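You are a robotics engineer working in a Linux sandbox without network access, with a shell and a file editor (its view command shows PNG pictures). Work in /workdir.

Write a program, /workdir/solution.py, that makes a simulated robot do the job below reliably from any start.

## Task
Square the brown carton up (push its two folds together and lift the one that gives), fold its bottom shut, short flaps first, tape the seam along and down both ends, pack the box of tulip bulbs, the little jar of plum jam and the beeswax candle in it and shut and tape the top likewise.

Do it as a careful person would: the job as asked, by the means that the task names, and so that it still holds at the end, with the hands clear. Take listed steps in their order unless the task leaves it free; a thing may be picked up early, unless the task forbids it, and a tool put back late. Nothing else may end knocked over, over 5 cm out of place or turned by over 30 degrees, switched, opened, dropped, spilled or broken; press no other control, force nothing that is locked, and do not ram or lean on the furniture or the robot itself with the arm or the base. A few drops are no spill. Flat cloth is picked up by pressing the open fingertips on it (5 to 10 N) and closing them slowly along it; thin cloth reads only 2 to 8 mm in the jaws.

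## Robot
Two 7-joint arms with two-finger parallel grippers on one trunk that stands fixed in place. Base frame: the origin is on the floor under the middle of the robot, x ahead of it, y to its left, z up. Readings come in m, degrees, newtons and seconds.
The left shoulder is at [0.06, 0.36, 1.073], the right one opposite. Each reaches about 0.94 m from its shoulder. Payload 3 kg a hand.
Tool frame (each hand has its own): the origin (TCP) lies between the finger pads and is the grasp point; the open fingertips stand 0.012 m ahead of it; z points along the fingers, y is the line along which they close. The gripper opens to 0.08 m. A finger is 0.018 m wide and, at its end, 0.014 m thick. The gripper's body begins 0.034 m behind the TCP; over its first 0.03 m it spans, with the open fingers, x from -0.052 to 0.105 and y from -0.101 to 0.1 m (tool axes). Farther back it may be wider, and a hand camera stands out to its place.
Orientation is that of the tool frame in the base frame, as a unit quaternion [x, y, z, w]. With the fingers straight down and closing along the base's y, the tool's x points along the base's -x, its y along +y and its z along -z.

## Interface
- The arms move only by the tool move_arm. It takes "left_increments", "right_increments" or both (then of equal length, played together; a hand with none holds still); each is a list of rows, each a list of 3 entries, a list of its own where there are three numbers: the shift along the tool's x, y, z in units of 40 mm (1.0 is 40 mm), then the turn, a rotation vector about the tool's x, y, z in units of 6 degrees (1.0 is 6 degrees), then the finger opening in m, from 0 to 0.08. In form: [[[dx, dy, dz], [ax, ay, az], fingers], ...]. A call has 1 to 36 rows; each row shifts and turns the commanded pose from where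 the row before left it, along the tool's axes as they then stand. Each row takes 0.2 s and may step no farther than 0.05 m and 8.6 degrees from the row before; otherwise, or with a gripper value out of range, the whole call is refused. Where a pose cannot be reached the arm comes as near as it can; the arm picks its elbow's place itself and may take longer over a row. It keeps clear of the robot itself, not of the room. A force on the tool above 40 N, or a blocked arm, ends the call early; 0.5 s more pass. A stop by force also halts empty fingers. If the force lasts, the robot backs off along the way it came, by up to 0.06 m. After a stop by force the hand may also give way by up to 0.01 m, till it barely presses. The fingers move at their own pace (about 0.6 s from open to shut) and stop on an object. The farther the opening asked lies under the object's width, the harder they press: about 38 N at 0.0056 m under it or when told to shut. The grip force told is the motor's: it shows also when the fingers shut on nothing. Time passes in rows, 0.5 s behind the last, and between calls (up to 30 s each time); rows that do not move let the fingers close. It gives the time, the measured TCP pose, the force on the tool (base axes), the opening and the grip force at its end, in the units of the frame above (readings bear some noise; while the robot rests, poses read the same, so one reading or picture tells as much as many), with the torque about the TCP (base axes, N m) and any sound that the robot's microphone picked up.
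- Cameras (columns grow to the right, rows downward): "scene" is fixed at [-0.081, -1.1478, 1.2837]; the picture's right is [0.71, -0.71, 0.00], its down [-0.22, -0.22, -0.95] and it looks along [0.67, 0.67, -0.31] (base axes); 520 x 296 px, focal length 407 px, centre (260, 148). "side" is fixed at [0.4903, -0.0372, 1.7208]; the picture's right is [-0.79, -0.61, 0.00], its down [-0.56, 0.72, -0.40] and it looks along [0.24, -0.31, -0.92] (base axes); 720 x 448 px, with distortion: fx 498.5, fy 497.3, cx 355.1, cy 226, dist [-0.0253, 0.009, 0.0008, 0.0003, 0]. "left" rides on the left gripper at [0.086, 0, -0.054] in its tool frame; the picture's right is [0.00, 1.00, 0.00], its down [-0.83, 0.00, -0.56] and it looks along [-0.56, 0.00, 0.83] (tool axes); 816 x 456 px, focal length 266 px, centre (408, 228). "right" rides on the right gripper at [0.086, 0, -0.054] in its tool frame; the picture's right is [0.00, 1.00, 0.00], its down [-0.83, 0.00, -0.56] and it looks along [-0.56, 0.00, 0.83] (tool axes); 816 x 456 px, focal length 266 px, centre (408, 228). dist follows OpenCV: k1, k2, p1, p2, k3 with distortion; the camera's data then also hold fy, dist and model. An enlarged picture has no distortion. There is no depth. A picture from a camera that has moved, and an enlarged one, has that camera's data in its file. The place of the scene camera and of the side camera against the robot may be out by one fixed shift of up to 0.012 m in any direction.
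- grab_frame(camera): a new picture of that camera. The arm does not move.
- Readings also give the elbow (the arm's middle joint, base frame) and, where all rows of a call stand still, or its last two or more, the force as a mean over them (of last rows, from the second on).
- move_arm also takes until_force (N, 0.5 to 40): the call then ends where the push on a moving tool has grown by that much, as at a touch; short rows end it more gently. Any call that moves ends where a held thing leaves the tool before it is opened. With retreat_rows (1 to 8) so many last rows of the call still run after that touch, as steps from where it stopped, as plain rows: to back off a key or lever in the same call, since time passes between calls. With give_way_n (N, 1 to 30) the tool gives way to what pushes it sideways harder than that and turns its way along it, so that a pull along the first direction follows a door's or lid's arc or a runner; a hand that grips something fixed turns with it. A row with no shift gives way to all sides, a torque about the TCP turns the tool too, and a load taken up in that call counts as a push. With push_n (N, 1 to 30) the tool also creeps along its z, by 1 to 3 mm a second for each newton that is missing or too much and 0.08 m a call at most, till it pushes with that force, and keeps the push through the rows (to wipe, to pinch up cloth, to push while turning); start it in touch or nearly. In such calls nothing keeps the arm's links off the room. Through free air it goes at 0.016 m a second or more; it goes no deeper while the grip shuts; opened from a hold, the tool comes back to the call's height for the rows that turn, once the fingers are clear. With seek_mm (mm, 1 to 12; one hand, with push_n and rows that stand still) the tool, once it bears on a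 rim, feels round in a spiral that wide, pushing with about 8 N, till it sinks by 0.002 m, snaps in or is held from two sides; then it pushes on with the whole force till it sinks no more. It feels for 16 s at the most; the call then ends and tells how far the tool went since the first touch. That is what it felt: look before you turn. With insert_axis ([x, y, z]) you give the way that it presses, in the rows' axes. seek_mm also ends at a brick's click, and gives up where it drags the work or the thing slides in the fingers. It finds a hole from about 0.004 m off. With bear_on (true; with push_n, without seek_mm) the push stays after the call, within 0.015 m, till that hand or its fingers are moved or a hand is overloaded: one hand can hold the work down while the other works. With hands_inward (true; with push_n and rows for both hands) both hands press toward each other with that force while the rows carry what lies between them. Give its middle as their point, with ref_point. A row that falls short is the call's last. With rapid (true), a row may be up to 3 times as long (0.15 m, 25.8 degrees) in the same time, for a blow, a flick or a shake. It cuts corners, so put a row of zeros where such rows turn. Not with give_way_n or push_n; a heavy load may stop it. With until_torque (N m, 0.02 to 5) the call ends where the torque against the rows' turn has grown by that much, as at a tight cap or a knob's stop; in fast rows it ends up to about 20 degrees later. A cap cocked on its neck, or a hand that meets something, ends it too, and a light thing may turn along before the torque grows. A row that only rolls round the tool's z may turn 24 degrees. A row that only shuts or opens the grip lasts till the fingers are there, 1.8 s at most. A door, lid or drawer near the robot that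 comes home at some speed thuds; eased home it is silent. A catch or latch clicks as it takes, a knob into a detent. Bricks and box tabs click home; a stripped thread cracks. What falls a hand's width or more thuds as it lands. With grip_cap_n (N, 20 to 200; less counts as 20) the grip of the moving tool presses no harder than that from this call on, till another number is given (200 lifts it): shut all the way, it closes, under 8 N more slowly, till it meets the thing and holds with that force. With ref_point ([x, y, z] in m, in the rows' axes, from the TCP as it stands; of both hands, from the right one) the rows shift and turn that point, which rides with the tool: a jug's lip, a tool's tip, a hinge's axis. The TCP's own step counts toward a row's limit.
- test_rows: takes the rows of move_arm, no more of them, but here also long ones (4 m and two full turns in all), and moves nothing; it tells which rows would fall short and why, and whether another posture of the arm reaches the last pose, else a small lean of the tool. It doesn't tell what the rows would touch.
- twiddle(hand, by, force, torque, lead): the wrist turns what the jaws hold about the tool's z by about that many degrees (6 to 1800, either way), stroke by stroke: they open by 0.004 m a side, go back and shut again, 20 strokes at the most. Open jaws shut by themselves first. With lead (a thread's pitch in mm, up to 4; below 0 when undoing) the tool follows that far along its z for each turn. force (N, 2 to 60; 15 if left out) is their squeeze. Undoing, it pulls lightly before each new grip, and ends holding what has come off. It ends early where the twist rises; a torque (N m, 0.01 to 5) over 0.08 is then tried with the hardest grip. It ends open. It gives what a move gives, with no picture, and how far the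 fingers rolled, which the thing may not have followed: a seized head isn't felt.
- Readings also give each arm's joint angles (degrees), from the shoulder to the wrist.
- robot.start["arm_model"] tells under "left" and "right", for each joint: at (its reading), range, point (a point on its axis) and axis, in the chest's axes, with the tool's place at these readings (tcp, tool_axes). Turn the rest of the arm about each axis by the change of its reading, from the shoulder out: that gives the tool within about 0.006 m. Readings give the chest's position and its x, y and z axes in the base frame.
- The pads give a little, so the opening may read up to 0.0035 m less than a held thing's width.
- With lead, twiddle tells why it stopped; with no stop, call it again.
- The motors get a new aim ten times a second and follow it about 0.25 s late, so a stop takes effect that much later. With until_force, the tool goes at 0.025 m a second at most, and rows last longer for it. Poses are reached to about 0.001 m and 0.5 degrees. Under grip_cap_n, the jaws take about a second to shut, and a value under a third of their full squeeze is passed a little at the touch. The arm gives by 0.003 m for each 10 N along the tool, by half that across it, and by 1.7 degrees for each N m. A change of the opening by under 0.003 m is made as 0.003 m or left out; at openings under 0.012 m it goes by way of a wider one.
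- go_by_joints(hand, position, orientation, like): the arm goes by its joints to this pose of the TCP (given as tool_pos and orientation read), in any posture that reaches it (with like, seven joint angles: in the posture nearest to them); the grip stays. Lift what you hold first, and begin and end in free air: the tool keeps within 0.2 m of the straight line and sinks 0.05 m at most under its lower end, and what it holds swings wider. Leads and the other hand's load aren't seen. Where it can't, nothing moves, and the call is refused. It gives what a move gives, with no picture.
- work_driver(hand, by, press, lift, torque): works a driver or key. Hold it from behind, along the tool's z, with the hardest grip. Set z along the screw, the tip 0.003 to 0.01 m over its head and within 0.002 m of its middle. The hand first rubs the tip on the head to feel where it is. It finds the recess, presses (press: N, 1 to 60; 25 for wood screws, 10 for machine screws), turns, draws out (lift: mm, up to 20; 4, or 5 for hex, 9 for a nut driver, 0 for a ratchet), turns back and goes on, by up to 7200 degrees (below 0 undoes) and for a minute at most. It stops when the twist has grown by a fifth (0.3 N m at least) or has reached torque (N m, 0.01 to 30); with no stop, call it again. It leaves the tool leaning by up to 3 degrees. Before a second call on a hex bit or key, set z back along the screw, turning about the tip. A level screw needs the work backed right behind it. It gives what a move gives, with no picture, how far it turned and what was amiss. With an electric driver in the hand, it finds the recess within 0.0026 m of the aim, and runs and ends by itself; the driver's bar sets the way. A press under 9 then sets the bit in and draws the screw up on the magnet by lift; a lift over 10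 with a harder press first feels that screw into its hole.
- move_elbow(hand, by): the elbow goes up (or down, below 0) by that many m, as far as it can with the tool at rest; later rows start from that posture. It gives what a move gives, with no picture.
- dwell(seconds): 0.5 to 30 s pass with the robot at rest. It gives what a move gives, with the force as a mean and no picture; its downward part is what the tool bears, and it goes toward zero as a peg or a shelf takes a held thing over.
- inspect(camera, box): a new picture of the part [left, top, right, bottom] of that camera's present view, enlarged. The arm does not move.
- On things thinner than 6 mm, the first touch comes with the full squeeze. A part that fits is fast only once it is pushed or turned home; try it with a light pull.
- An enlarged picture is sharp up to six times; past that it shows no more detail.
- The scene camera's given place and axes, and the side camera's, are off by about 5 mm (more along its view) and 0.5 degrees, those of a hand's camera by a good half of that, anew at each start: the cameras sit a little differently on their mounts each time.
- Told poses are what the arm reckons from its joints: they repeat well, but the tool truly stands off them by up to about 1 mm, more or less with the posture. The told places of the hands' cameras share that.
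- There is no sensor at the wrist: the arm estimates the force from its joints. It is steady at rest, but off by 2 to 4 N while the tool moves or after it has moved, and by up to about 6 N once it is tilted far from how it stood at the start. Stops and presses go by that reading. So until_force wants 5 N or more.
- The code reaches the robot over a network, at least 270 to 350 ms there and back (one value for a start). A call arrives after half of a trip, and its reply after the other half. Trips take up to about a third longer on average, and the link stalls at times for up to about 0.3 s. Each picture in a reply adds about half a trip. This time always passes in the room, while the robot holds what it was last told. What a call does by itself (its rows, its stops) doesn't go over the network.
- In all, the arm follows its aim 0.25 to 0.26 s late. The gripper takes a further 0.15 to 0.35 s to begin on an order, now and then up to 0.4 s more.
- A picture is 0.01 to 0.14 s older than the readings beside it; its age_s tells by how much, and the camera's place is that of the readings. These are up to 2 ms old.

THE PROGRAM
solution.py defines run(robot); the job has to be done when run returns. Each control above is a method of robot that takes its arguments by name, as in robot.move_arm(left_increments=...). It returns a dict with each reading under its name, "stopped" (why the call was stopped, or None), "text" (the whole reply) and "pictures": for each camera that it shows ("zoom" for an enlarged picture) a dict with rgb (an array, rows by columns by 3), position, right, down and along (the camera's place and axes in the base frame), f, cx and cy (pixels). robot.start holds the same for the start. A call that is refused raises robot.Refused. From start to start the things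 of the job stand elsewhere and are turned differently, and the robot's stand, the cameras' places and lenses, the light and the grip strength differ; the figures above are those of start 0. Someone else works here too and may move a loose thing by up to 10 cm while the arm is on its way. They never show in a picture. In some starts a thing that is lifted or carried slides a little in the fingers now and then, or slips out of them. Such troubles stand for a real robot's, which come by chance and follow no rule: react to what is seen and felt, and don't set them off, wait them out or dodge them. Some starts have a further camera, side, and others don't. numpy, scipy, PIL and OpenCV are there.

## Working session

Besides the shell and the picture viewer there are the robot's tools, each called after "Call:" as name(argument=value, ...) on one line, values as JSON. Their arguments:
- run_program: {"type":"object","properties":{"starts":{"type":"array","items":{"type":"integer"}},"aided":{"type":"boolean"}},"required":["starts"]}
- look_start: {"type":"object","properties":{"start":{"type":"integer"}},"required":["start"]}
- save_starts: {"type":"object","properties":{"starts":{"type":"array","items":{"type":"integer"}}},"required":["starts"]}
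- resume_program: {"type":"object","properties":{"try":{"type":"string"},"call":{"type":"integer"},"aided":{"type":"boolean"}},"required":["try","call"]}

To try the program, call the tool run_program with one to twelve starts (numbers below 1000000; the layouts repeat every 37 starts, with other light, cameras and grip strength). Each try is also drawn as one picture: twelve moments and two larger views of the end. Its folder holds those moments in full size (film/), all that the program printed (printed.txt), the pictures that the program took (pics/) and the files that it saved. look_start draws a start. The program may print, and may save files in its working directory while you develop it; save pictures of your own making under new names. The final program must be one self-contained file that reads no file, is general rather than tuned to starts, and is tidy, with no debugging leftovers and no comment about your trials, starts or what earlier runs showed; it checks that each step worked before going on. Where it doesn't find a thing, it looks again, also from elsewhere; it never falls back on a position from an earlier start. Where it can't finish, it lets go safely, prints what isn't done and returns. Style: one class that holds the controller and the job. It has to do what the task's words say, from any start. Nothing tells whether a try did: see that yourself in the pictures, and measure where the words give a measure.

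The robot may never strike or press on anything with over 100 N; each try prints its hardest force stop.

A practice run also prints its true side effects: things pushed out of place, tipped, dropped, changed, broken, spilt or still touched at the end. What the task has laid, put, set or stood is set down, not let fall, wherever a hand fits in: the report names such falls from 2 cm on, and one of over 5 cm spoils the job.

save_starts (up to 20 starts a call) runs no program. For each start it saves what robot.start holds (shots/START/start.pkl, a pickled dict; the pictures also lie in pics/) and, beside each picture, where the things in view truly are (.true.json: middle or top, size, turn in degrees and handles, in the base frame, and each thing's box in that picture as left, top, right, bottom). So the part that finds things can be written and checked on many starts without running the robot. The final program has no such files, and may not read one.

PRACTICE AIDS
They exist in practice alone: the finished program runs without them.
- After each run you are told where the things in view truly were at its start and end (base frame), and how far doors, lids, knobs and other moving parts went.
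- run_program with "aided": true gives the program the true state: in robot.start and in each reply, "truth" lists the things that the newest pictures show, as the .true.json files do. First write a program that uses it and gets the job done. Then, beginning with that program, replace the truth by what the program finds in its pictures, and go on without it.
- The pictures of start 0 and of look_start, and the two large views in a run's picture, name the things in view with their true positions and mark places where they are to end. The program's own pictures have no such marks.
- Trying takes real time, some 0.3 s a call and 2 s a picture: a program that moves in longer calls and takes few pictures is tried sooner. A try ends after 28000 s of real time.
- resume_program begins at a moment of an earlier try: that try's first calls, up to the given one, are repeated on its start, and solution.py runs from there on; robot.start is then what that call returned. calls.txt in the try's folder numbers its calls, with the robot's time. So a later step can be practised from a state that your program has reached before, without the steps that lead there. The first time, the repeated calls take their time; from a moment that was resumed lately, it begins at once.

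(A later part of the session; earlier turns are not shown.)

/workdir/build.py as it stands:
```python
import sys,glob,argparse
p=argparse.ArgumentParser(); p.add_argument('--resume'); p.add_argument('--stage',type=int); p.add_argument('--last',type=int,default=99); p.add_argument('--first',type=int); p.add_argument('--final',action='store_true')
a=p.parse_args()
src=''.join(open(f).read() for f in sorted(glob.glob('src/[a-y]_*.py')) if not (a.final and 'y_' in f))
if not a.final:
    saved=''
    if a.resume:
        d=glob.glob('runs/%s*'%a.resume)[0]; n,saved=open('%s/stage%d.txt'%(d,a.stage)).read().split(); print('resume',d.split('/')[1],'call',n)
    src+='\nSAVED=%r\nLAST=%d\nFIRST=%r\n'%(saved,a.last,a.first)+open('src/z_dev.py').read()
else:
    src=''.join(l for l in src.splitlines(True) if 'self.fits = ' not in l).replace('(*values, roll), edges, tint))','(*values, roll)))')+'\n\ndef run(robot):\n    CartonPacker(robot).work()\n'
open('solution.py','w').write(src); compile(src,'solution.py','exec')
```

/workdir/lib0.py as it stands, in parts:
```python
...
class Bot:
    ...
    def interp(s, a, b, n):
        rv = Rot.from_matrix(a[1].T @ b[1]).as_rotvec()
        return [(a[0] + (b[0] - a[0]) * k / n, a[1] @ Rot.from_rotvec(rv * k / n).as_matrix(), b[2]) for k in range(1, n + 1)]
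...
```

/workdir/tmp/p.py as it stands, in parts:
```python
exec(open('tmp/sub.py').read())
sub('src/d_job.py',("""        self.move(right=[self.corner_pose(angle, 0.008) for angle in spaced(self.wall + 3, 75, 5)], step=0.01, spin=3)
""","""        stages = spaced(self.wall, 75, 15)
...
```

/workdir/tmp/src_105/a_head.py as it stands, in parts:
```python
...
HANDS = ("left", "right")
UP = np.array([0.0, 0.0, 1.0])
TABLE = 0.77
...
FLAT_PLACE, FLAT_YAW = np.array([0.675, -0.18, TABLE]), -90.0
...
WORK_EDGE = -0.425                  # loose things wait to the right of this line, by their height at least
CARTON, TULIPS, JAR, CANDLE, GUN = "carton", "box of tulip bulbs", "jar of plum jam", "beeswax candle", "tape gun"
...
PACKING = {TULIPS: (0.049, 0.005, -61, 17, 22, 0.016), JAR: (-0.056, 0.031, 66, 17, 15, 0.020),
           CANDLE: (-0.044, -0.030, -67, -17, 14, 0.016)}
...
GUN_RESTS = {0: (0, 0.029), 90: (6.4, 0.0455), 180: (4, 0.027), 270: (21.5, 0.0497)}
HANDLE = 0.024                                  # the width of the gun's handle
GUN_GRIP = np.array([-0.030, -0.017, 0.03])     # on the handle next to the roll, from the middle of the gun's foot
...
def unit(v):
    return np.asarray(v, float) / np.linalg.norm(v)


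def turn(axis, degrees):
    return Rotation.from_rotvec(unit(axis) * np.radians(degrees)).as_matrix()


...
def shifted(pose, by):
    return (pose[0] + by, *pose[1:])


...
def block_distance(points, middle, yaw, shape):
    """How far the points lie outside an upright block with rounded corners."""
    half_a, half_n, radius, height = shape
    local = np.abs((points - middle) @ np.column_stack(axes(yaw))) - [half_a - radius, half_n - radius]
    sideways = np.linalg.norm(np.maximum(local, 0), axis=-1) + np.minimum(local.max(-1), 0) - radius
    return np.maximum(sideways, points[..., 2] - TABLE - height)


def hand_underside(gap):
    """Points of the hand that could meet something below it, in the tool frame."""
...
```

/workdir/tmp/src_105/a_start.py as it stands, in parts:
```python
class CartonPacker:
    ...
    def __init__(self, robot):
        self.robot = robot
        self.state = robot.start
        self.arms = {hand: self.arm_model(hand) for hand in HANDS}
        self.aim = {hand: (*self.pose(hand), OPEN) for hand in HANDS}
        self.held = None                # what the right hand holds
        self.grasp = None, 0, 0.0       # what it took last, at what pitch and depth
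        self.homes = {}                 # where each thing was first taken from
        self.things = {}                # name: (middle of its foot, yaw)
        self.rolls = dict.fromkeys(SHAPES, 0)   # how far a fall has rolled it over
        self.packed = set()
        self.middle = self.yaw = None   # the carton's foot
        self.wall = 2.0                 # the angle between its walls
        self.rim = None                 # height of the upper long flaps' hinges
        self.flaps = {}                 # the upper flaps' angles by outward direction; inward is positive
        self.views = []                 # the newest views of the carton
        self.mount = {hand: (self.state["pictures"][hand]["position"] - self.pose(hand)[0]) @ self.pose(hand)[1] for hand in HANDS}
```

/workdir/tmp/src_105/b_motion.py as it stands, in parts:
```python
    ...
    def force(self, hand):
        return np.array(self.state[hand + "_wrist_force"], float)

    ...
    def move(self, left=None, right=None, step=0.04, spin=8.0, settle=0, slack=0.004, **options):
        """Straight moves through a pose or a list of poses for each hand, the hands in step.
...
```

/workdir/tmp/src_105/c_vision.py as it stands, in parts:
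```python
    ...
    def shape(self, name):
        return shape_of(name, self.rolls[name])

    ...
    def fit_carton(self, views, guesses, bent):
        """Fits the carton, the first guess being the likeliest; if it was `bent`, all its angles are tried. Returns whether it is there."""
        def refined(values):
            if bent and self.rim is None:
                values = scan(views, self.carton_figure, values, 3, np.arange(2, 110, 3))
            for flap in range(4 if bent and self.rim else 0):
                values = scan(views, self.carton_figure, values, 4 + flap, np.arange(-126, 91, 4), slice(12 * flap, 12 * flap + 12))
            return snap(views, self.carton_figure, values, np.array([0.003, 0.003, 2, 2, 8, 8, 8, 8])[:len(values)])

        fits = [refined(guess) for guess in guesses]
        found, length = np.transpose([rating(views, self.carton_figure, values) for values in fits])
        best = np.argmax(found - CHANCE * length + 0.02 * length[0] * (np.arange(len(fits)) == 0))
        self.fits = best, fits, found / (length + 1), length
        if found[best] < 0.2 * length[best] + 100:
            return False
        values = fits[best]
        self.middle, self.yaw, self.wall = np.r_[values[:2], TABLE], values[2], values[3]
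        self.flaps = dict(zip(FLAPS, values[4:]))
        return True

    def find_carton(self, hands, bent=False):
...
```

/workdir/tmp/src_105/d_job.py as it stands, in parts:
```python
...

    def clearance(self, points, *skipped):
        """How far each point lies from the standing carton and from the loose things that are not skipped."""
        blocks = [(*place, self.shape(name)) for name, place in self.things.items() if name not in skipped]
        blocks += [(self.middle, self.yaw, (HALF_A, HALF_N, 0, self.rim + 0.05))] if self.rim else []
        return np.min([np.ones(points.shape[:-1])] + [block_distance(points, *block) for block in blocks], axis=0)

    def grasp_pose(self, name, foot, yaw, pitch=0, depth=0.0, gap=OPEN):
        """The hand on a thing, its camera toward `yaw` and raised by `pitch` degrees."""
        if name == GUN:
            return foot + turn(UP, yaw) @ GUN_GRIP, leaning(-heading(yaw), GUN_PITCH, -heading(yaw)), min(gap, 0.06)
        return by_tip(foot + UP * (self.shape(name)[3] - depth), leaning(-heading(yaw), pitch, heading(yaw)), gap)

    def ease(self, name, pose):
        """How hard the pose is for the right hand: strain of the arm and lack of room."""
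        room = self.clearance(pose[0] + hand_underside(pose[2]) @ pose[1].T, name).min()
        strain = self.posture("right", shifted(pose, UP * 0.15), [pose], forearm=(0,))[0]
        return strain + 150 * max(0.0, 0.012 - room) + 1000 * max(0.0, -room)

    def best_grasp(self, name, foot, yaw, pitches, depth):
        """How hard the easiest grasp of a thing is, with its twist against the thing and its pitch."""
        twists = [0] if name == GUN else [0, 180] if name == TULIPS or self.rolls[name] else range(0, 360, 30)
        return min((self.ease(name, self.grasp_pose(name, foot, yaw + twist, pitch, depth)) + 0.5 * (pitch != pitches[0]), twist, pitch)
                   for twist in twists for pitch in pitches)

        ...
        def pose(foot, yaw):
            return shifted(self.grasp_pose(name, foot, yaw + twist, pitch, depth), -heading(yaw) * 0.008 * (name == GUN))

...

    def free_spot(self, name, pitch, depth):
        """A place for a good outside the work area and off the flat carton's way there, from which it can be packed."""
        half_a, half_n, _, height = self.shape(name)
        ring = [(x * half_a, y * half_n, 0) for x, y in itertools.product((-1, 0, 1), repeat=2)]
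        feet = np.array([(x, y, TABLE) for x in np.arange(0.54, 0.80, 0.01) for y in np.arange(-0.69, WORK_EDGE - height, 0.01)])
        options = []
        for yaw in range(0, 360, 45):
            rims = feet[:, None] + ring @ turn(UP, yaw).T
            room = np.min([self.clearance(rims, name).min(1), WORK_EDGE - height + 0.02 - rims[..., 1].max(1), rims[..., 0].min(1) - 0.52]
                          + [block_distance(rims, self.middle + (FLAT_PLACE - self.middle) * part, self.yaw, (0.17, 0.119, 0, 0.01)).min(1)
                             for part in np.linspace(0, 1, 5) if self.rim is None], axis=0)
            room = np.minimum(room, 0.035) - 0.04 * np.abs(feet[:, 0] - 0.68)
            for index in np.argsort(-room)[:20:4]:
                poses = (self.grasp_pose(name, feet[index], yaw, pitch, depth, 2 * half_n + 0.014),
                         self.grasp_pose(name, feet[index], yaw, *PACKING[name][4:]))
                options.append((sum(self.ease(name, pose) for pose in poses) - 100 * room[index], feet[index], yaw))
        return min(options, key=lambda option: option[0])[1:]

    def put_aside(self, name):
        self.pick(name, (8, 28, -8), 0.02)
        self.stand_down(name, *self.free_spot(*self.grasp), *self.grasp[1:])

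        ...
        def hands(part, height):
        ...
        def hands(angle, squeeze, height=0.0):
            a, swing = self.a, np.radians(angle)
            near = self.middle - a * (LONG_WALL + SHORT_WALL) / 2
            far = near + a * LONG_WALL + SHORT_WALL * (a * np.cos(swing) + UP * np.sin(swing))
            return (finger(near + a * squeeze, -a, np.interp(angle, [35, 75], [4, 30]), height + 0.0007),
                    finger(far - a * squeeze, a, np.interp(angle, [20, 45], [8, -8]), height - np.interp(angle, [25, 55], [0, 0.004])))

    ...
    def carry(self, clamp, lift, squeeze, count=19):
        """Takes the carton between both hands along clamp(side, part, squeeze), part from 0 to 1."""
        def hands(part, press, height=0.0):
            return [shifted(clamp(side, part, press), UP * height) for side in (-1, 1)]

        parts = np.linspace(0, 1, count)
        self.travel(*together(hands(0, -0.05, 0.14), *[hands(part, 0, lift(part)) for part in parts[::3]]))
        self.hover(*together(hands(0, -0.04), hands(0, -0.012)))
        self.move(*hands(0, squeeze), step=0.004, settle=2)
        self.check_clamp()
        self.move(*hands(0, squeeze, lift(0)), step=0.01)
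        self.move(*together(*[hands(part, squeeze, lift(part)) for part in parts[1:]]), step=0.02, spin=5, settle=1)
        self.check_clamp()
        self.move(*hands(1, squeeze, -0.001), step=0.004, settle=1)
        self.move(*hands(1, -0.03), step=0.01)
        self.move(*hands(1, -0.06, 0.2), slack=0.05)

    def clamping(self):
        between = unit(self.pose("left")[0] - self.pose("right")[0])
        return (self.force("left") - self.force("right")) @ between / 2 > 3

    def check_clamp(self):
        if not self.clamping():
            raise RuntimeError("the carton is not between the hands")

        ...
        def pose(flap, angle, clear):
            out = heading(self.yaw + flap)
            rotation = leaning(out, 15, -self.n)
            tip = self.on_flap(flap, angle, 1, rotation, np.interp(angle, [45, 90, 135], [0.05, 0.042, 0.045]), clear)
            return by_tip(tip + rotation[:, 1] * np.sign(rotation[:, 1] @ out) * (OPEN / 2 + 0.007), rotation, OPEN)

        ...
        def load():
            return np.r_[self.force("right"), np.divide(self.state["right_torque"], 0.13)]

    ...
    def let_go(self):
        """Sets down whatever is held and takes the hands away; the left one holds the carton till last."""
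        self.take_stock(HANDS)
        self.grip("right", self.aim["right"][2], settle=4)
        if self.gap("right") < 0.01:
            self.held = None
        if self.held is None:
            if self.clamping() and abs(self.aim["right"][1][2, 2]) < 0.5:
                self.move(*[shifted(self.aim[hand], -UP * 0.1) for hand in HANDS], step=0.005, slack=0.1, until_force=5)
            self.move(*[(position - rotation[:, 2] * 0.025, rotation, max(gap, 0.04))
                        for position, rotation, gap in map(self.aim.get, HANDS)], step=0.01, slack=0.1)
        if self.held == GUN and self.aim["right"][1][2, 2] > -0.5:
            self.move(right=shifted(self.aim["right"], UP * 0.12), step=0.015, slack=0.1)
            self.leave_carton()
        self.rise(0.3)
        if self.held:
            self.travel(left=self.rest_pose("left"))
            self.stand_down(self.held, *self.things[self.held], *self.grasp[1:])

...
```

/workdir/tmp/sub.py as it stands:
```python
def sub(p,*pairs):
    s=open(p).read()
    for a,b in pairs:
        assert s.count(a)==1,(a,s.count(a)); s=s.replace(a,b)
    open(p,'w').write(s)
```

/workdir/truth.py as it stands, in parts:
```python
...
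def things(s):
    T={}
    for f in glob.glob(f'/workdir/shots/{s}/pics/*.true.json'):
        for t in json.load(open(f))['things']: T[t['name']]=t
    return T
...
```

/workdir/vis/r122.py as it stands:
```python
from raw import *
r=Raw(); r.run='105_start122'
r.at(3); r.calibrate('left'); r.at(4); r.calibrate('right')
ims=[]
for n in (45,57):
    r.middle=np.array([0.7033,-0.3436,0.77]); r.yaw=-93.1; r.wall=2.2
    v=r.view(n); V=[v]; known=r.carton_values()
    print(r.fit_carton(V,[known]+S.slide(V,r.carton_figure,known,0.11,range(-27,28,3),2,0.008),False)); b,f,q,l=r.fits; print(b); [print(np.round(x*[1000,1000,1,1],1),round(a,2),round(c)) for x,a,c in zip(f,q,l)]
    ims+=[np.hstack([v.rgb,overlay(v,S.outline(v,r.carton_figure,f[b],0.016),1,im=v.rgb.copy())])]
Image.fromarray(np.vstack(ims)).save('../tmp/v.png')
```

```bash
cd /workdir; python3 - <<'E'
exec(open('tmp/sub.py').read())
sub('src/d_job.py',
('''        self.move(*hands(1, -0.03), step=0.01)
        self.move(*hands(1, -0.06, 0.2), slack=0.05)

    def clamping(self):
        between = unit(self.pose("left")[0] - self.pose("right")[0])
        return (self.force("left") - self.force("right")) @ between / 2 > 3

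    def check_clamp(self):
        if not self.clamping():
''','''        self.clamping = False
        self.move(*hands(1, -0.03), step=0.01)
        self.move(*hands(1, -0.06, 0.2), slack=0.05)

    def check_clamp(self):
        """The carton keeps the hands farther apart than they are aimed. That shows better than the forces do."""
        found, aimed = (np.linalg.norm(pose("left")[0] - pose("right")[0]) for pose in (self.pose, self.aim.get))
        self.clamping = found > aimed + 0.004
        if not self.clamping:
'''),
('''            if self.clamping() and abs(self.aim["right"][1][2, 2]) < 0.5:
                self.move(*[shifted(self.aim[hand], -UP * 0.1) for hand in HANDS], step=0.005, slack=0.1, until_force=5)
''','''            if self.clamping:
                self.move(*[shifted(self.aim[hand], -UP * 0.1) for hand in HANDS], step=0.005, slack=0.1, until_force=5)
                self.clamping = False
'''))
sub('src/a_start.py',
('''        self.grasp = None''','''        self.clamping = False           # whether the carton is between both hands
        self.grasp = None'''))
E
cd vis; python3 - <<'E'
import pickle,numpy as np
L=pickle.load(open('layouts.pkl','rb'))
for s in (10,11,30,14): print(s,{k:np.round(v,3).tolist() for k,v in L[s].items()})
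print(sorted(L))
E
ls ../runs/105_start122/pics | head; ls ../shots | tr '\n' ' '
```

```text
10 {'tape gun': [0.757, -0.655, -0.8], 'box of tulip bulbs': [0.627, -0.029, 130.9], 'beeswax candle': [0.737, -0.073, 0.0], 'jar of plum jam': [0.652, -0.546, 0.0], 'carton': [0.744, -0.316, -77.2]}
11 {'tape gun': [0.712, -0.668, -2.8], 'box of tulip bulbs': [0.635, -0.052, 152.6], 'beeswax candle': [0.73, -0.014, 0.0], 'jar of plum jam': [0.718, -0.544, 0.0], 'carton': [0.703, -0.343, -93.4]}
30 {'tape gun': [0.72, -0.674, 6.5], 'box of tulip bulbs': [0.609, -0.014, 88.6], 'beeswax candle': [0.709, -0.059, 0.0], 'jar of plum jam': [0.666, -0.527, 0.0], 'carton': [0.749, -0.304, -68.2]}
14 {'tape gun': [0.731, -0.675, 0.5], 'box of tulip bulbs': [0.637, 0.022, 16.3], 'beeswax candle': [0.73, -0.049, 0.0], 'jar of plum jam': [0.69, -0.545, 0.0], 'carton': [0.69, -0.3, -90.0]}
[5, 8, 9, 10, 11, 12, 13, 14, 15, 18, 19, 20, 22, 23, 24, 25, 26, 27, 28, 30, 32, 33, 35, 36]
000_left.json
000_left.png
000_right.json
000_right.png
000_scene.json
000_scene.png
000_side.json
000_side.png
003_left.json
003_left.png
0 1 10 102 104 11 12 13 14 15 16 17 18 19 2 20 21 22 23 24 25 26 27 28 29 3 30 31 32 33 34 35 36 4 5 6 7 8 9 
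```

View /workdir/runs/105_start122/film.png

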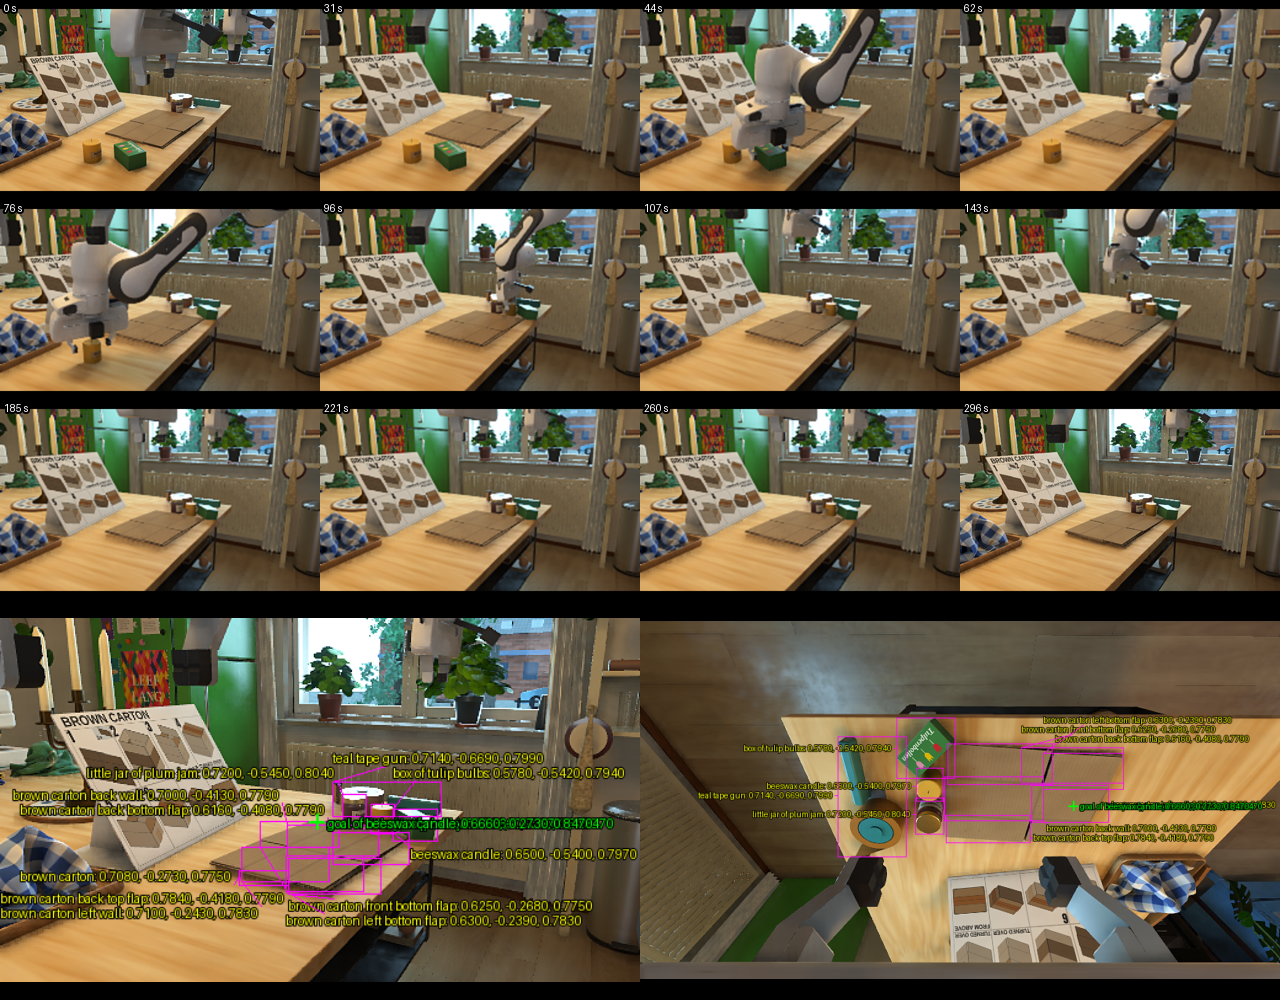

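```bash
cd /workdir; grep -n "def thing_parts" -A22 src/a_sight.py; python3 - <<'E'
exec(open('tmp/sub.py').read())
sub('src/a_head.py',
('''HANDLE = 0.024 ''','''# On its plate it takes less room than its whole shape: the middle and the shape of its handle and of its head.
GUN_BLOCKS = [((-0.088, -0.0175, 0), (0.066, 0.013, 0.0, 0.044)), ((0.057, 0, 0), (0.097, 0.063, 0.02, 0.058))]
HANDLE = 0.024 '''))
sub('src/d_job.py',
('''    def clearance(self, points, *skipped):
        """How far each point lies from the standing carton and from the loose things that are not skipped."""
        blocks = [(*place, self.shape(name)) for name, place in self.things.items() if name not in skipped]
''','''    def blocks(self, name):
        foot, yaw = self.things[name]
        parts = GUN_BLOCKS if name == GUN and not self.rolls[GUN] else [((0, 0, 0), self.shape(name))]
        return [(foot + turn(UP, yaw) @ middle, yaw, shape) for middle, shape in parts]

    def clearance(self, points, *skipped):
        """How far each point lies from the standing carton and from the loose things that are not skipped."""
        blocks = [block for name in self.things if name not in skipped for block in self.blocks(name)]
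'''),
('''        half_a, half_n, _, height = self.shape(name)
        ring = [(x * half_a, y * half_n, 0) for x, y in itertools.product((-1, 0, 1), repeat=2)]
''','''        half_a, half_n, _, height = shape = self.shape(name)
        base = np.array([(x * half_a, y * half_n, 0) for x, y in itertools.product(np.linspace(-1, 1, 7), repeat=2)])
        ring = base[np.abs(block_distance(base, np.zeros(3), 0, shape)) < 0.005]
        position, rotation, gap = self.grasp_pose(GUN, *self.homes.get(GUN, self.things[GUN]))
        on_gun = position + hand_underside(gap) @ rotation.T
'''),
('''rims[..., 0].min(1) - 0.52]
''','''rims[..., 0].min(1) - 0.52,
                           block_distance(on_gun, feet[:, None], yaw, shape).min(1) + 0.015]
'''),
('''            room = np.minimum(room, 0.035) - 0.04''','''            room = np.interp(room, [-0.1, 0.015, 0.035], [-0.5, 0.015, 0.035]) - 0.04'''))
E
python3 build.py --final; cd vis; head -20 off.py; OMP_NUM_THREADS=1 python3 t_room.py 1
```

```text
197:def thing_parts(name, roll, values, floor=0.0):
198-    """Each part of a loose thing as a box, with whether it is round."""
199-    nose, height = GUN_RESTS[roll] if name == GUN else (0, shape_of(name, roll)[3] / 2)
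200-    rotation = turn(UP, values[2]) @ turn(heading(-90), nose) @ (np.diag([1, -1, 1]) if roll == 180 else turn(heading(0), roll))
201-    middle = np.r_[values[:2], TABLE + floor + height]
202-    return [(np.vstack([middle + rotation @ (x, y, (low + high - SHAPES[name][3]) / 2), (rotation * (size[0], size[-1], (high - low) / 2)).T]),
203-             len(size) == 1) for x, y, low, high, *size in PARTS[name] + [PLATE] * (roll == 180)]
204-
205-
206-def thing_figure(name, roll, floor, hiding):
207-    def figure(values, eye):
208-        parts = thing_parts(name, roll, values, floor)
209-        lines = [drum_lines(box[0], box[3], np.linalg.norm(box[1]), eye) if is_round else box_lines(box[None]) for box, is_round in parts]
210-        boxes = [box for box, is_round in parts if not is_round] + list(hiding) + (drum_boxes(parts[2][0]) if name == GUN else [])
211-        return np.vstack(lines), np.reshape(boxes, (-1, 4, 3))
212-
213-    return figure
214-
215-
216-def filling(boxes):
217-    cube = np.array(list(itertools.product((-0.65, 0, 0.65), (-0.65, 0, 0.65), (-0.5, 0.5))))
218-    return np.vstack([box[0] + cube @ box[1:] for box in boxes])
219-
"""offline harness: the solution's own vision on recorded looks"""
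from data import *
import re,time,types
from scipy.spatial.transform import Rotation
src=''.join(open(f).read() for f in sorted(glob.glob(os.environ.get('SRC','/workdir/src')+'/[a-x]_*.py')))
S=types.ModuleType('S'); exec(compile(src,'src','exec'),S.__dict__)
al=np.array([-0.562,0,0.827]); al/=np.linalg.norm(al); rt=np.array([0,1.,0]); A0=np.column_stack([rt,np.cross(al,rt),al]); CAM=np.array([0.086,0,-0.0543])
np.set_printoptions(suppress=True,precision=1,linewidth=200)
def attach(run,G):
    """tool pose and gap of each look"""
    last={}; at={}
    for l in open('/workdir/runs/%s/log.txt'%run):
        m=re.match(r'#(\d+)',l)
        if not m: continue
        for h,p,g in re.findall(r'\|([LR]) p\(([^)]*)\) F\([^)]*\) g([-\d.]+)',l): last[h]=(np.array(p.split(),float)/1000,float(g)/1000)
        at[int(m.group(1))]=dict(last)
    for g in G:
        for e in g:
            c=e['camera']; Rt=Rotation.from_matrix(np.column_stack([c[k] for k in('right','down','along')])@A0.T).as_matrix()
            p,gap=at[e['n']].get(e['cam'][0].upper(),(None,0.08)); q=c['position']-Rt@CAM
 5/0 | (590 -650 180) card108 oth 36 e0.0 | (780 -600 315) card 41 oth 42 e0.1 | gun0.0 pack 0.0 0.0 0.0 cpu6.0
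 8/0 | (600 -610 180) card145 oth 35 e0.0 | (790 -530 225) card 58 oth 46 e0.0 | gun0.0 pack 0.4 0.0 0.0 cpu6.0
 9/0 | (660 -630 270) card105 oth 38 e0.0 | (580 -550 180) card134 oth 36 e0.0 | gun0.0 pack 0.0 0.0 0.0 cpu6.1
10/0 | (570 -580  90) card 75 oth 29 e1.5 | (780 -540 270) card 32 oth 28 e0.0 | gun0.0 pack 0.6 0.0 0.0 cpu5.9
11/0 | (610 -570 180) card 34 oth 28 e0.0 | (590 -630 270) card 99 oth 10 e0.0 | gun0.9 pack 14.3 0.0 0.0 cpu6.0
12/0 | (590 -530 180) card 37 oth 29 e0.0 | (790 -530 225) card 44 oth 48 e0.0 | gun0.0 pack 0.3 0.0 0.0 cpu6.0
13/0 | (600 -560 180) card 50 oth 40 e0.0 | (790 -570 315) card 42 oth 37 e0.1 | gun0.0 pack 0.0 0.0 0.0 cpu6.0
14/0 | (600 -600  45) card 80 oth 31 e0.4 | (780 -540 225) card 46 oth 39 e0.0 | gun0.0 pack 0.2 0.0 0.0 cpu6.0
15/0 | (600 -650  45) card 79 oth 31 e0.3 | (790 -600 315) card 55 oth 40 e0.1 | gun0.0 pack 0.2 0.0 0.0 cpu5.8
18/0 | (610 -620 225) card 91 oth 38 e0.0 | (580 -520 180) card 87 oth 42 e0.0 | gun0.0 pack 0.5 0.0 0.0 cpu5.9
19/0 | (600 -660 180) card115 oth 33 e0.4 | (780 -590 225) card 47 oth 40 e0.1 | gun0.0 pack 0.4 0.0 0.0 cpu5.8
20/0 | (610 -630 225) card100 oth 38 e0.0 | (590 -530 315) card 90 oth 36 e0.1 | gun0.0 pack 0.2 0.0 0.0 cpu6.0
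22/0 | (600 -620 180) card 86 oth 34 e0.0 | (770 -540 225) card 42 oth 41 e0.0 | gun0.0 pack 0.0 0.0 0.0 cpu5.8
23/0 | (630 -580 225) card 75 oth 36 e0.0 | (580 -690 180) card213 oth 37 e0.0 | gun0.0 pack 0.0 0.0 0.0 cpu6.0
24/0 | (600 -600 180) card102 oth 25 e0.0 | (780 -540 225) card 44 oth 40 e0.0 | gun0.0 pack 0.0 0.0 0.0 cpu5.9
25/0 | (620 -600 225) card 65 oth 37 e0.0 | (790 -560 225) card 34 oth 36 e0.1 | gun0.0 pack 0.0 0.0 0.0 cpu5.9
26/0 | (600 -610 270) card132 oth 35 e0.0 | (770 -520 180) card 57 oth 39 e0.0 | gun0.0 pack 0.1 0.0 0.0 cpu5.6
27/0 | (600 -610 270) card 63 oth 38 e0.0 | (730 -600 135) card 78 oth 31 e0.0 | gun0.0 pack 0.0 0.0 0.0 cpu5.6
28/0 | (600 -610 180) card136 oth 34 e0.0 | (600 -520 270) card 56 oth 40 e0.0 | gun0.0 pack 0.9 0.0 0.0 cpu5.8
30/0 | (590 -610 270) card104 oth 35 e0.0 | (790 -540 315) card 40 oth 38 e0.1 | gun0.0 pack 0.0 0.0 0.0 cpu5.6
32/0 | (580 -580  90) card 42 oth 42 e0.3 | (760 -560 225) card 55 oth 39 e0.0 | gun0.0 pack 0.0 0.0 0.0 cpu5.7
33/0 | (610 -570 180) card 39 oth 43 e0.0 | (620 -650 270) card121 oth 30 e0.2 | gun0.0 pack 1.9 0.0 0.0 cpu5.7
35/0 | (780 -540 225) card 30 oth 20 e0.0 | (600 -590 180) card101 oth 43 e0.0 | gun0.0 pack 0.2 0.0 0.0 cpu5.6
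36/0 | (590 -580  90) card 45 oth 41 e0.6 | (790 -540 315) card 36 oth 40 e0.1 | gun0.0 pack 0.0 0.0 0.0 cpu5.6
```

```bash
cd /workdir; python3 - <<'E'
exec(open('tmp/sub.py').read())
s=open('src/d_job.py').read()
i=s.index('    def free_spot'); j=s.index('    def put_aside')
new='''    def hand_on(self, name):
        """Points of the hand as it will take the gun or pack a good."""
        foot, yaw = self.things[name]
        pitch, depth = PACKING[name][4:] if name in PACKING else (0, 0)
        position, rotation, gap = self.grasp_pose(name, foot, yaw + self.best_grasp(name, foot, yaw, [pitch], depth)[1], pitch, depth)
        return position + hand_underside(gap) @ rotation.T

    def free_spot(self, name, pitch, depth):
        """A place for a good outside the work area, off the flat carton's way there and off the hand's way to other things."""
        half_a, half_n, _, height = shape = self.shape(name)
        base = np.array([(x * half_a, y * half_n, 0) for x, y in itertools.product(np.linspace(-1, 1, 7), repeat=2)])
        ring = base[np.abs(block_distance(base, np.zeros(3), 0, shape)) < 0.005]
        feet = np.array([(x, y, TABLE) for x in np.arange(0.54, 0.82, 0.01) for y in np.arange(-0.69, WORK_EDGE - height, 0.005)])
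        hands = np.vstack([self.hand_on(other) for other in (GUN, TULIPS) if other in self.things and other != name])
        options = []
        for yaw in range(0, 360, 45):
            rims = feet[:, None] + ring @ turn(UP, yaw).T
            rooms = [self.clearance(rims, name), WORK_EDGE - height + 0.02 - rims[..., 1], rims[..., 0] - 0.52,
                     np.maximum(block_distance(rims, *self.things[GUN], self.shape(GUN)), 0.02),
                     block_distance(hands, feet[:, None], yaw, shape) + 0.012]
            rooms += [block_distance(rims, self.middle + (FLAT_PLACE - self.middle) * part, self.yaw, (0.17, 0.119, 0, 0.01))
                      for part in np.linspace(0, 1, 5) if self.rim is None]
            merit = np.interp(np.min([room.min(1) for room in rooms], axis=0), [-0.1, 0.015, 0.035], [-50, 1.5, 3.5]) - 4 * np.abs(feet[:, 0] - 0.68)
            for index in np.argsort(-merit)[:48:8]:
                poses = (self.grasp_pose(name, feet[index], yaw, pitch, depth, 2 * half_n + 0.014),
                         self.grasp_pose(name, feet[index], yaw, *PACKING[name][4:]))
                options.append((sum(self.ease(name, pose) for pose in poses) - merit[index], feet[index], yaw))
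        return min(options, key=lambda option: option[0])[1:]

'''
open('src/d_job.py','w').write(s[:i]+new+s[j:])
E
cd vis; OMP_NUM_THREADS=1 python3 t_room.py 1
```

```text
 5/0 | (590 -615   0) card 73 oth 25 e0.5 | (780 -600 315) card 41 oth 42 e0.1 | gun0.0 pack 0.4 0.0 0.0 cpu7.6
 8/0 | (590 -535 180) card 71 oth 33 e0.0 | (790 -530 225) card 58 oth 46 e0.0 | gun0.0 pack 0.3 0.0 0.0 cpu7.4
 9/0 | (580 -595 270) card140 oth 37 e0.0 | (730 -570 135) card 39 oth 33 e0.0 | gun0.0 pack 0.0 0.0 0.0 cpu7.9
10/0 | (570 -595  90) card 81 oth 19 e0.5 | (810 -535 270) card 34 oth 34 e0.1 | gun0.0 pack 0.0 0.0 0.0 cpu7.4
11/0 | (590 -560 180) card 25 oth 50 e0.0 | (810 -565  90) card 21 oth 21 e0.2 | gun0.0 pack 0.0 0.0 0.1 cpu7.8
12/0 | (810 -525 315) card 33 oth 30 e0.1 | (600 -525 135) card 40 oth 40 e0.0 | gun0.0 pack 0.0 0.0 0.0 cpu7.5
13/0 | (600 -550 180) card 40 oth 40 e0.0 | (810 -570 315) card 42 oth 39 e0.1 | gun0.0 pack 0.0 0.0 0.0 cpu7.8
14/0 | (590 -545 180) card 49 oth 28 e0.0 | (780 -545 225) card 51 oth 39 e0.0 | gun0.0 pack 0.3 0.0 0.0 cpu7.5
15/0 | (590 -605 225) card 34 oth 27 e0.0 | (810 -590 315) card 45 oth 50 e0.1 | gun0.0 pack 0.0 0.0 0.0 cpu7.2
18/0 | (600 -505 180) card 35 oth 32 e0.0 | (790 -555 225) card 39 oth 39 e0.1 | gun0.0 pack 0.0 0.0 0.0 cpu7.1
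19/0 | (590 -600 225) card 31 oth 22 e0.0 | (780 -585 225) card 42 oth 40 e0.1 | gun0.0 pack 0.0 0.0 0.0 cpu7.3
20/0 | (610 -645 225) card111 oth 28 e0.0 | (600 -515 180) card 73 oth 34 e0.0 | gun0.0 pack 0.0 0.0 0.0 cpu7.2
22/0 | (620 -625 270) card 72 oth 22 e0.0 | (770 -540 225) card 42 oth 41 e0.0 | gun0.0 pack 0.0 0.0 0.0 cpu7.4
23/0 | (610 -560 225) card 75 oth 43 e0.0 | (580 -670 225) card197 oth 37 e0.0 | gun0.0 pack 0.0 0.0 0.0 cpu7.1
24/0 | (590 -555 225) card 33 oth 22 e0.0 | (780 -545 225) card 49 oth 40 e0.0 | gun0.0 pack 0.0 0.0 0.0 cpu7.4
25/0 | (580 -590  90) card 64 oth 48 e0.1 | (810 -560  90) card 33 oth 38 e0.2 | gun0.0 pack 0.0 0.0 0.0 cpu7.0
26/0 | (790 -530 225) card 40 oth 32 e0.1 | (580 -570 180) card115 oth 56 e0.0 | gun0.0 pack 0.3 0.0 0.0 cpu7.0
27/0 | (600 -610 270) card 63 oth 38 e0.0 | (800 -540 315) card 40 oth 54 e0.1 | gun0.0 pack 0.0 0.0 0.0 cpu6.9
28/0 | (590 -535 135) card 49 oth 26 e0.0 | (790 -545 225) card 50 oth 41 e0.1 | gun0.0 pack 0.0 0.0 0.0 cpu6.9
30/0 | (590 -600 180) card 95 oth 29 e0.0 | (800 -535 315) card 39 oth 42 e0.1 | gun0.0 pack 0.0 0.0 0.0 cpu7.0
32/0 | (810 -555 315) card 26 oth 30 e0.2 | (590 -550 180) card 34 oth 36 e0.0 | gun0.0 pack 0.0 0.0 0.0 cpu7.0
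33/0 | (610 -570 180) card 39 oth 43 e0.0 | (810 -555 315) card 67 oth 34 e0.1 | gun0.0 pack 0.0 0.0 0.0 cpu6.9
35/0 | (810 -540 315) card 31 oth 27 e0.3 | (590 -520 180) card 49 oth 37 e0.0 | gun0.0 pack 0.0 0.0 0.0 cpu7.0
36/0 | (600 -605 225) card 65 oth 24 e0.0 | (790 -540 315) card 36 oth 40 e0.1 | gun0.0 pack 0.0 0.0 0.0 cpu6.9
```

```bash
cd /workdir; ls shots/11 shots/11/pics; python3 - <<'E'
import json,glob
names=set()
for f in glob.glob('shots/*/pics/*.true.json')+glob.glob('shots/*/*.true.json'):
    d=json.load(open(f)); d=d['things'] if isinstance(d,dict) else d
    names|={t['name'] for t in d if 'carton' not in t['name']}
print(names)
E
python3 - <<'E'
import glob,numpy as np
from PIL import Image
fs=[sorted(glob.glob('/workdir/runs/105_start%d/pics/00[5-7]_right.png'%s))[-1] for s in range(112,124)]
ims=[np.array(Image.open(f).convert('RGB').resize((544,304))) for f in fs]
Image.fromarray(np.vstack([np.hstack(ims[i:i+3]) for i in range(0,12,3)])).save('/workdir/tmp/v.png')
E
```

```text
shots/11:
pics
start.pkl

shots/11/pics:
000_left.json
000_left.png
000_left.true.json
000_right.json
000_right.png
000_right.true.json
000_scene.json
000_scene.png
000_scene.true.json
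000_side.json
000_side.png
000_side.true.json
{'box of tulip bulbs', 'checked napkin', 'linen tray', 'little jar of plum jam', 'teal tape gun', 'beeswax candle', 'light swift arm', 'arm rest board'}
```

View /workdir/tmp/v.png

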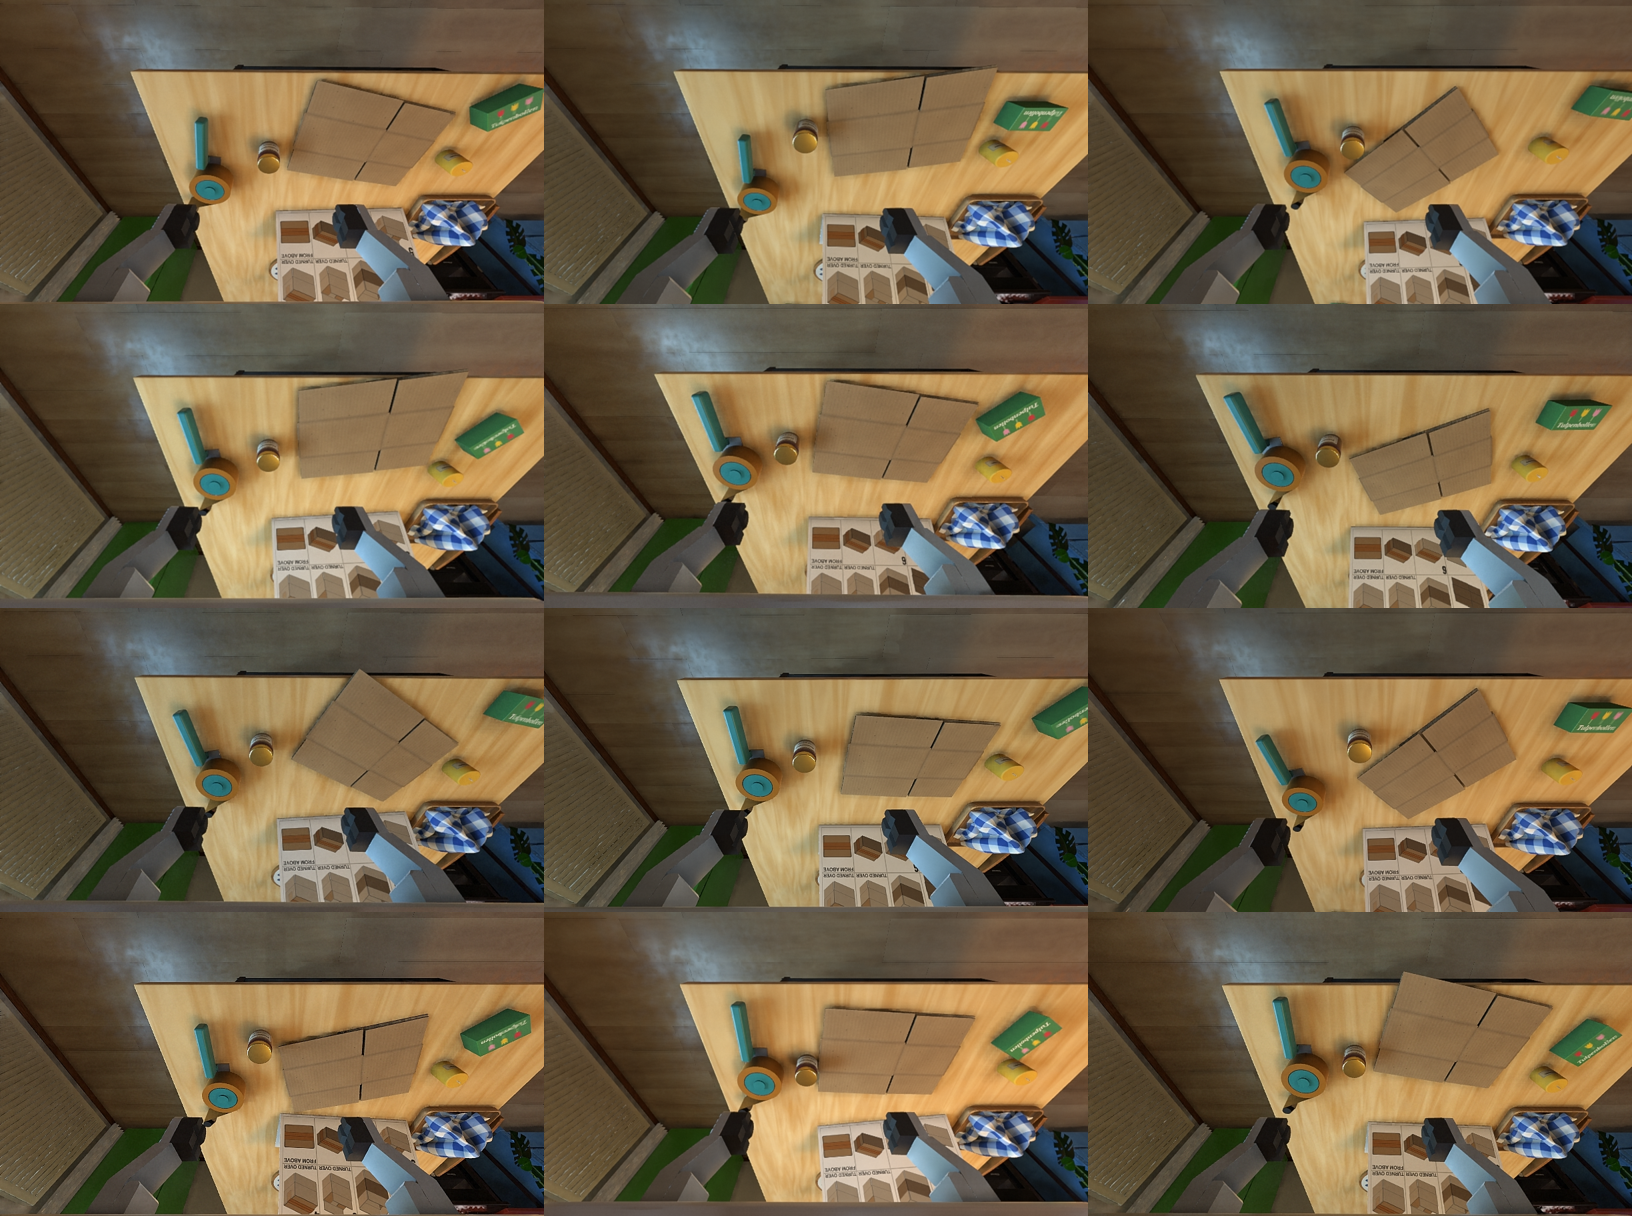

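```bash
cd /workdir; python3 - <<'E'
import glob,json,numpy as np
from PIL import Image
px={112:(276,211),113:(823-544,210),114:(1366-1088,210),115:(274,516-304),117:(1352-1088,526-304),120:(1364-1088,827-608),122:(824-544,1117-912)}
for s,(u,v) in px.items():
    f=sorted(glob.glob('runs/105_start%d/pics/00[5-7]_right.json'%s))[-1]; c=json.load(open(f))
    d=np.array(c['along'])+np.array(c['right'])*(u*1.5-c['cx'])/c['f']+np.array(c['down'])*(v*1.5-c['cy'])/c['f']
    p=np.array(c['position']); print(s,np.round(p+d*(0.77-p[2])/d[2],3))
E
python3 - <<'E'
import json,glob
for n in ('light swift arm','arm rest board','linen tray'):
    for f in sorted(glob.glob('/workdir/shots/*/pics/*.true.json'))[:40]:
        d=json.load(open(f)); d=d['things'] if isinstance(d,dict) else d
        t=[t for t in d if t['name']==n]
        if t: print(t[0]); break
E
```

```text
112 [ 0.97  -0.506  0.77 ]
113 [ 0.961 -0.498  0.77 ]
114 [ 0.962 -0.499  0.77 ]
115 [ 0.972 -0.513  0.77 ]
117 [ 1.03  -0.548  0.77 ]
120 [ 1.011 -0.506  0.77 ]
122 [ 0.935 -0.494  0.77 ]
{'name': 'light swift arm', 'centre': [0.602, -0.475, 0.679], 'size': [0.46, 0.032, 0.018], 'yaw': -90.0, 'tilt': 0, 'foot_top_z': [0.67, 0.688]}
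{'name': 'arm rest board', 'centre': [0.635, -0.475, 0.66], 'size': [0.13, 0.3, 0.02], 'yaw': 180.0, 'tilt': 0, 'foot_top_z': [0.65, 0.67]}
{'name': 'linen tray', 'centre': [0.99, 0.015, 0.781], 'size': [0.23, 0.22, 0.022], 'yaw': -90.0, 'tilt': 0, 'foot_top_z': [0.77, 0.792], 'box': [332, 275, 474, 360]}
```

```bash
cd /workdir; python3 - <<'E'
exec(open('tmp/sub.py').read())
sub('src/d_job.py',('np.arange(0.54, 0.82, 0.01)','np.arange(0.54, 0.805, 0.01)'))
sub('src/c_vision.py',
('''        if found[best] < 0.2 * length[best] + 100:
            return False
        values = fits[best]
''','''        values = fits[best]
        expected = self.middle is not None and np.linalg.norm(values[:2] - self.middle[:2]) < 0.01
        if found[best] < (0.15 if expected else 0.2) * length[best] + 100:
            return False
'''))
E
cd vis; python3 r122.py; OMP_NUM_THREADS=1 python3 t_room.py 6 > ../tmp/room.txt; grep -E "^1[01]/" ../tmp/room.txt; python3 - <<'E'
import re
for l in open('/workdir/tmp/room.txt'):
    v=[int(x) for x in re.findall(r'(?:card|oth) *(-?\d+)',l)]; e=[float(x) for x in re.findall(r'(?<![u\d])\d+\.\d',l.split('cpu')[0])]
    if min(v)<18 or max(e)>1.0: print('!',l,end='')
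E
grep -h "SEE carton" ../runs/10[0-6]*/log.txt | sed 's/.* q\([0-9.]*\) L\([0-9]*\).*/\1 \2/' | sort -n | head -8 | tr '\n' ';'
```

```text
True
0
[ 704.6 -342.9  -93.7    1.8] 0.19 3370
[ 704.6 -342.9  -93.7    1.8] 0.19 3370
[ 703.8 -375.9  -95.8    1.8] 0.1 3740
True
0
[ 705.1 -342.5  -93.6    0.8] 0.25 3351
[ 705.1 -342.5  -93.6    0.8] 0.25 3351
[ 703.3 -375.6  -96.     2. ] 0.1 3734
10/0 | (570 -595  90) card 81 oth 19 e0.5 | (800 -535 270) card 32 oth 34 e0.0 | gun0.0 pack 0.0 0.0 0.0 cpu7.1
10/1 | (560 -625 270) card105 oth 18 e0.0 | (800 -535 270) card 32 oth 31 e0.0 | gun0.0 pack 0.0 0.0 0.0 cpu7.1
10/2 | (570 -595  90) card 80 oth 19 e0.1 | (800 -540 270) card 35 oth 30 e0.0 | gun0.0 pack 0.0 0.0 0.0 cpu7.1
10/3 | (570 -600  90) card 80 oth 25 e0.1 | (800 -540 270) card 35 oth 36 e0.0 | gun0.0 pack 0.0 0.0 0.0 cpu7.3
10/4 | (570 -595  90) card 80 oth 23 e0.4 | (800 -535 270) card 33 oth 33 e0.0 | gun0.0 pack 0.0 0.0 0.0 cpu7.3
10/5 | (580 -615 180) card 94 oth 20 e0.4 | (800 -535 270) card 37 oth 38 e0.0 | gun0.0 pack 0.4 0.0 0.0 cpu7.4
11/0 | (610 -560 180) card 24 oth 35 e0.0 | (800 -565  90) card 22 oth 20 e1.4 | gun0.0 pack 0.0 0.0 0.0 cpu6.9
11/1 | (610 -570 180) card 33 oth 27 e0.0 | (800 -565  90) card 20 oth 17 e1.5 | gun0.0 pack 0.0 0.0 0.0 cpu7.1
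11/2 | (610 -570 180) card 31 oth 30 e0.0 | (790 -565 225) card 21 oth 22 e0.9 | gun0.0 pack 0.1 0.0 0.0 cpu7.1
11/3 | (620 -560 180) card 21 oth 36 e0.0 | (580 -625 270) card 95 oth 15 e0.0 | gun0.0 pack 0.4 0.0 0.0 cpu7.2
11/4 | (600 -555 180) card 22 oth 44 e0.0 | (560 -620 270) card 96 oth 15 e0.0 | gun0.0 pack 0.4 0.0 0.0 cpu7.2
11/5 | (600 -560 180) card 29 oth 43 e0.0 | (560 -625 270) card100 oth 15 e0.0 | gun0.0 pack 0.4 0.0 0.0 cpu7.2
! 11/0 | (610 -560 180) card 24 oth 35 e0.0 | (800 -565  90) card 22 oth 20 e1.4 | gun0.0 pack 0.0 0.0 0.0 cpu6.9
! 11/1 | (610 -570 180) card 33 oth 27 e0.0 | (800 -565  90) card 20 oth 17 e1.5 | gun0.0 pack 0.0 0.0 0.0 cpu7.1
! 11/3 | (620 -560 180) card 21 oth 36 e0.0 | (580 -625 270) card 95 oth 15 e0.0 | gun0.0 pack 0.4 0.0 0.0 cpu7.2
! 11/4 | (600 -555 180) card 22 oth 44 e0.0 | (560 -620 270) card 96 oth 15 e0.0 | gun0.0 pack 0.4 0.0 0.0 cpu7.2
! 11/5 | (600 -560 180) card 29 oth 43 e0.0 | (560 -625 270) card100 oth 15 e0.0 | gun0.0 pack 0.4 0.0 0.0 cpu7.2
0.25 11599;0.27 8969;0.28 11264;0.28 11554;0.28 3453;0.28 3802;0.29 2823;0.29 3748;
```

```bash
cd /workdir; python3 build.py
```

```text
(no output)
```

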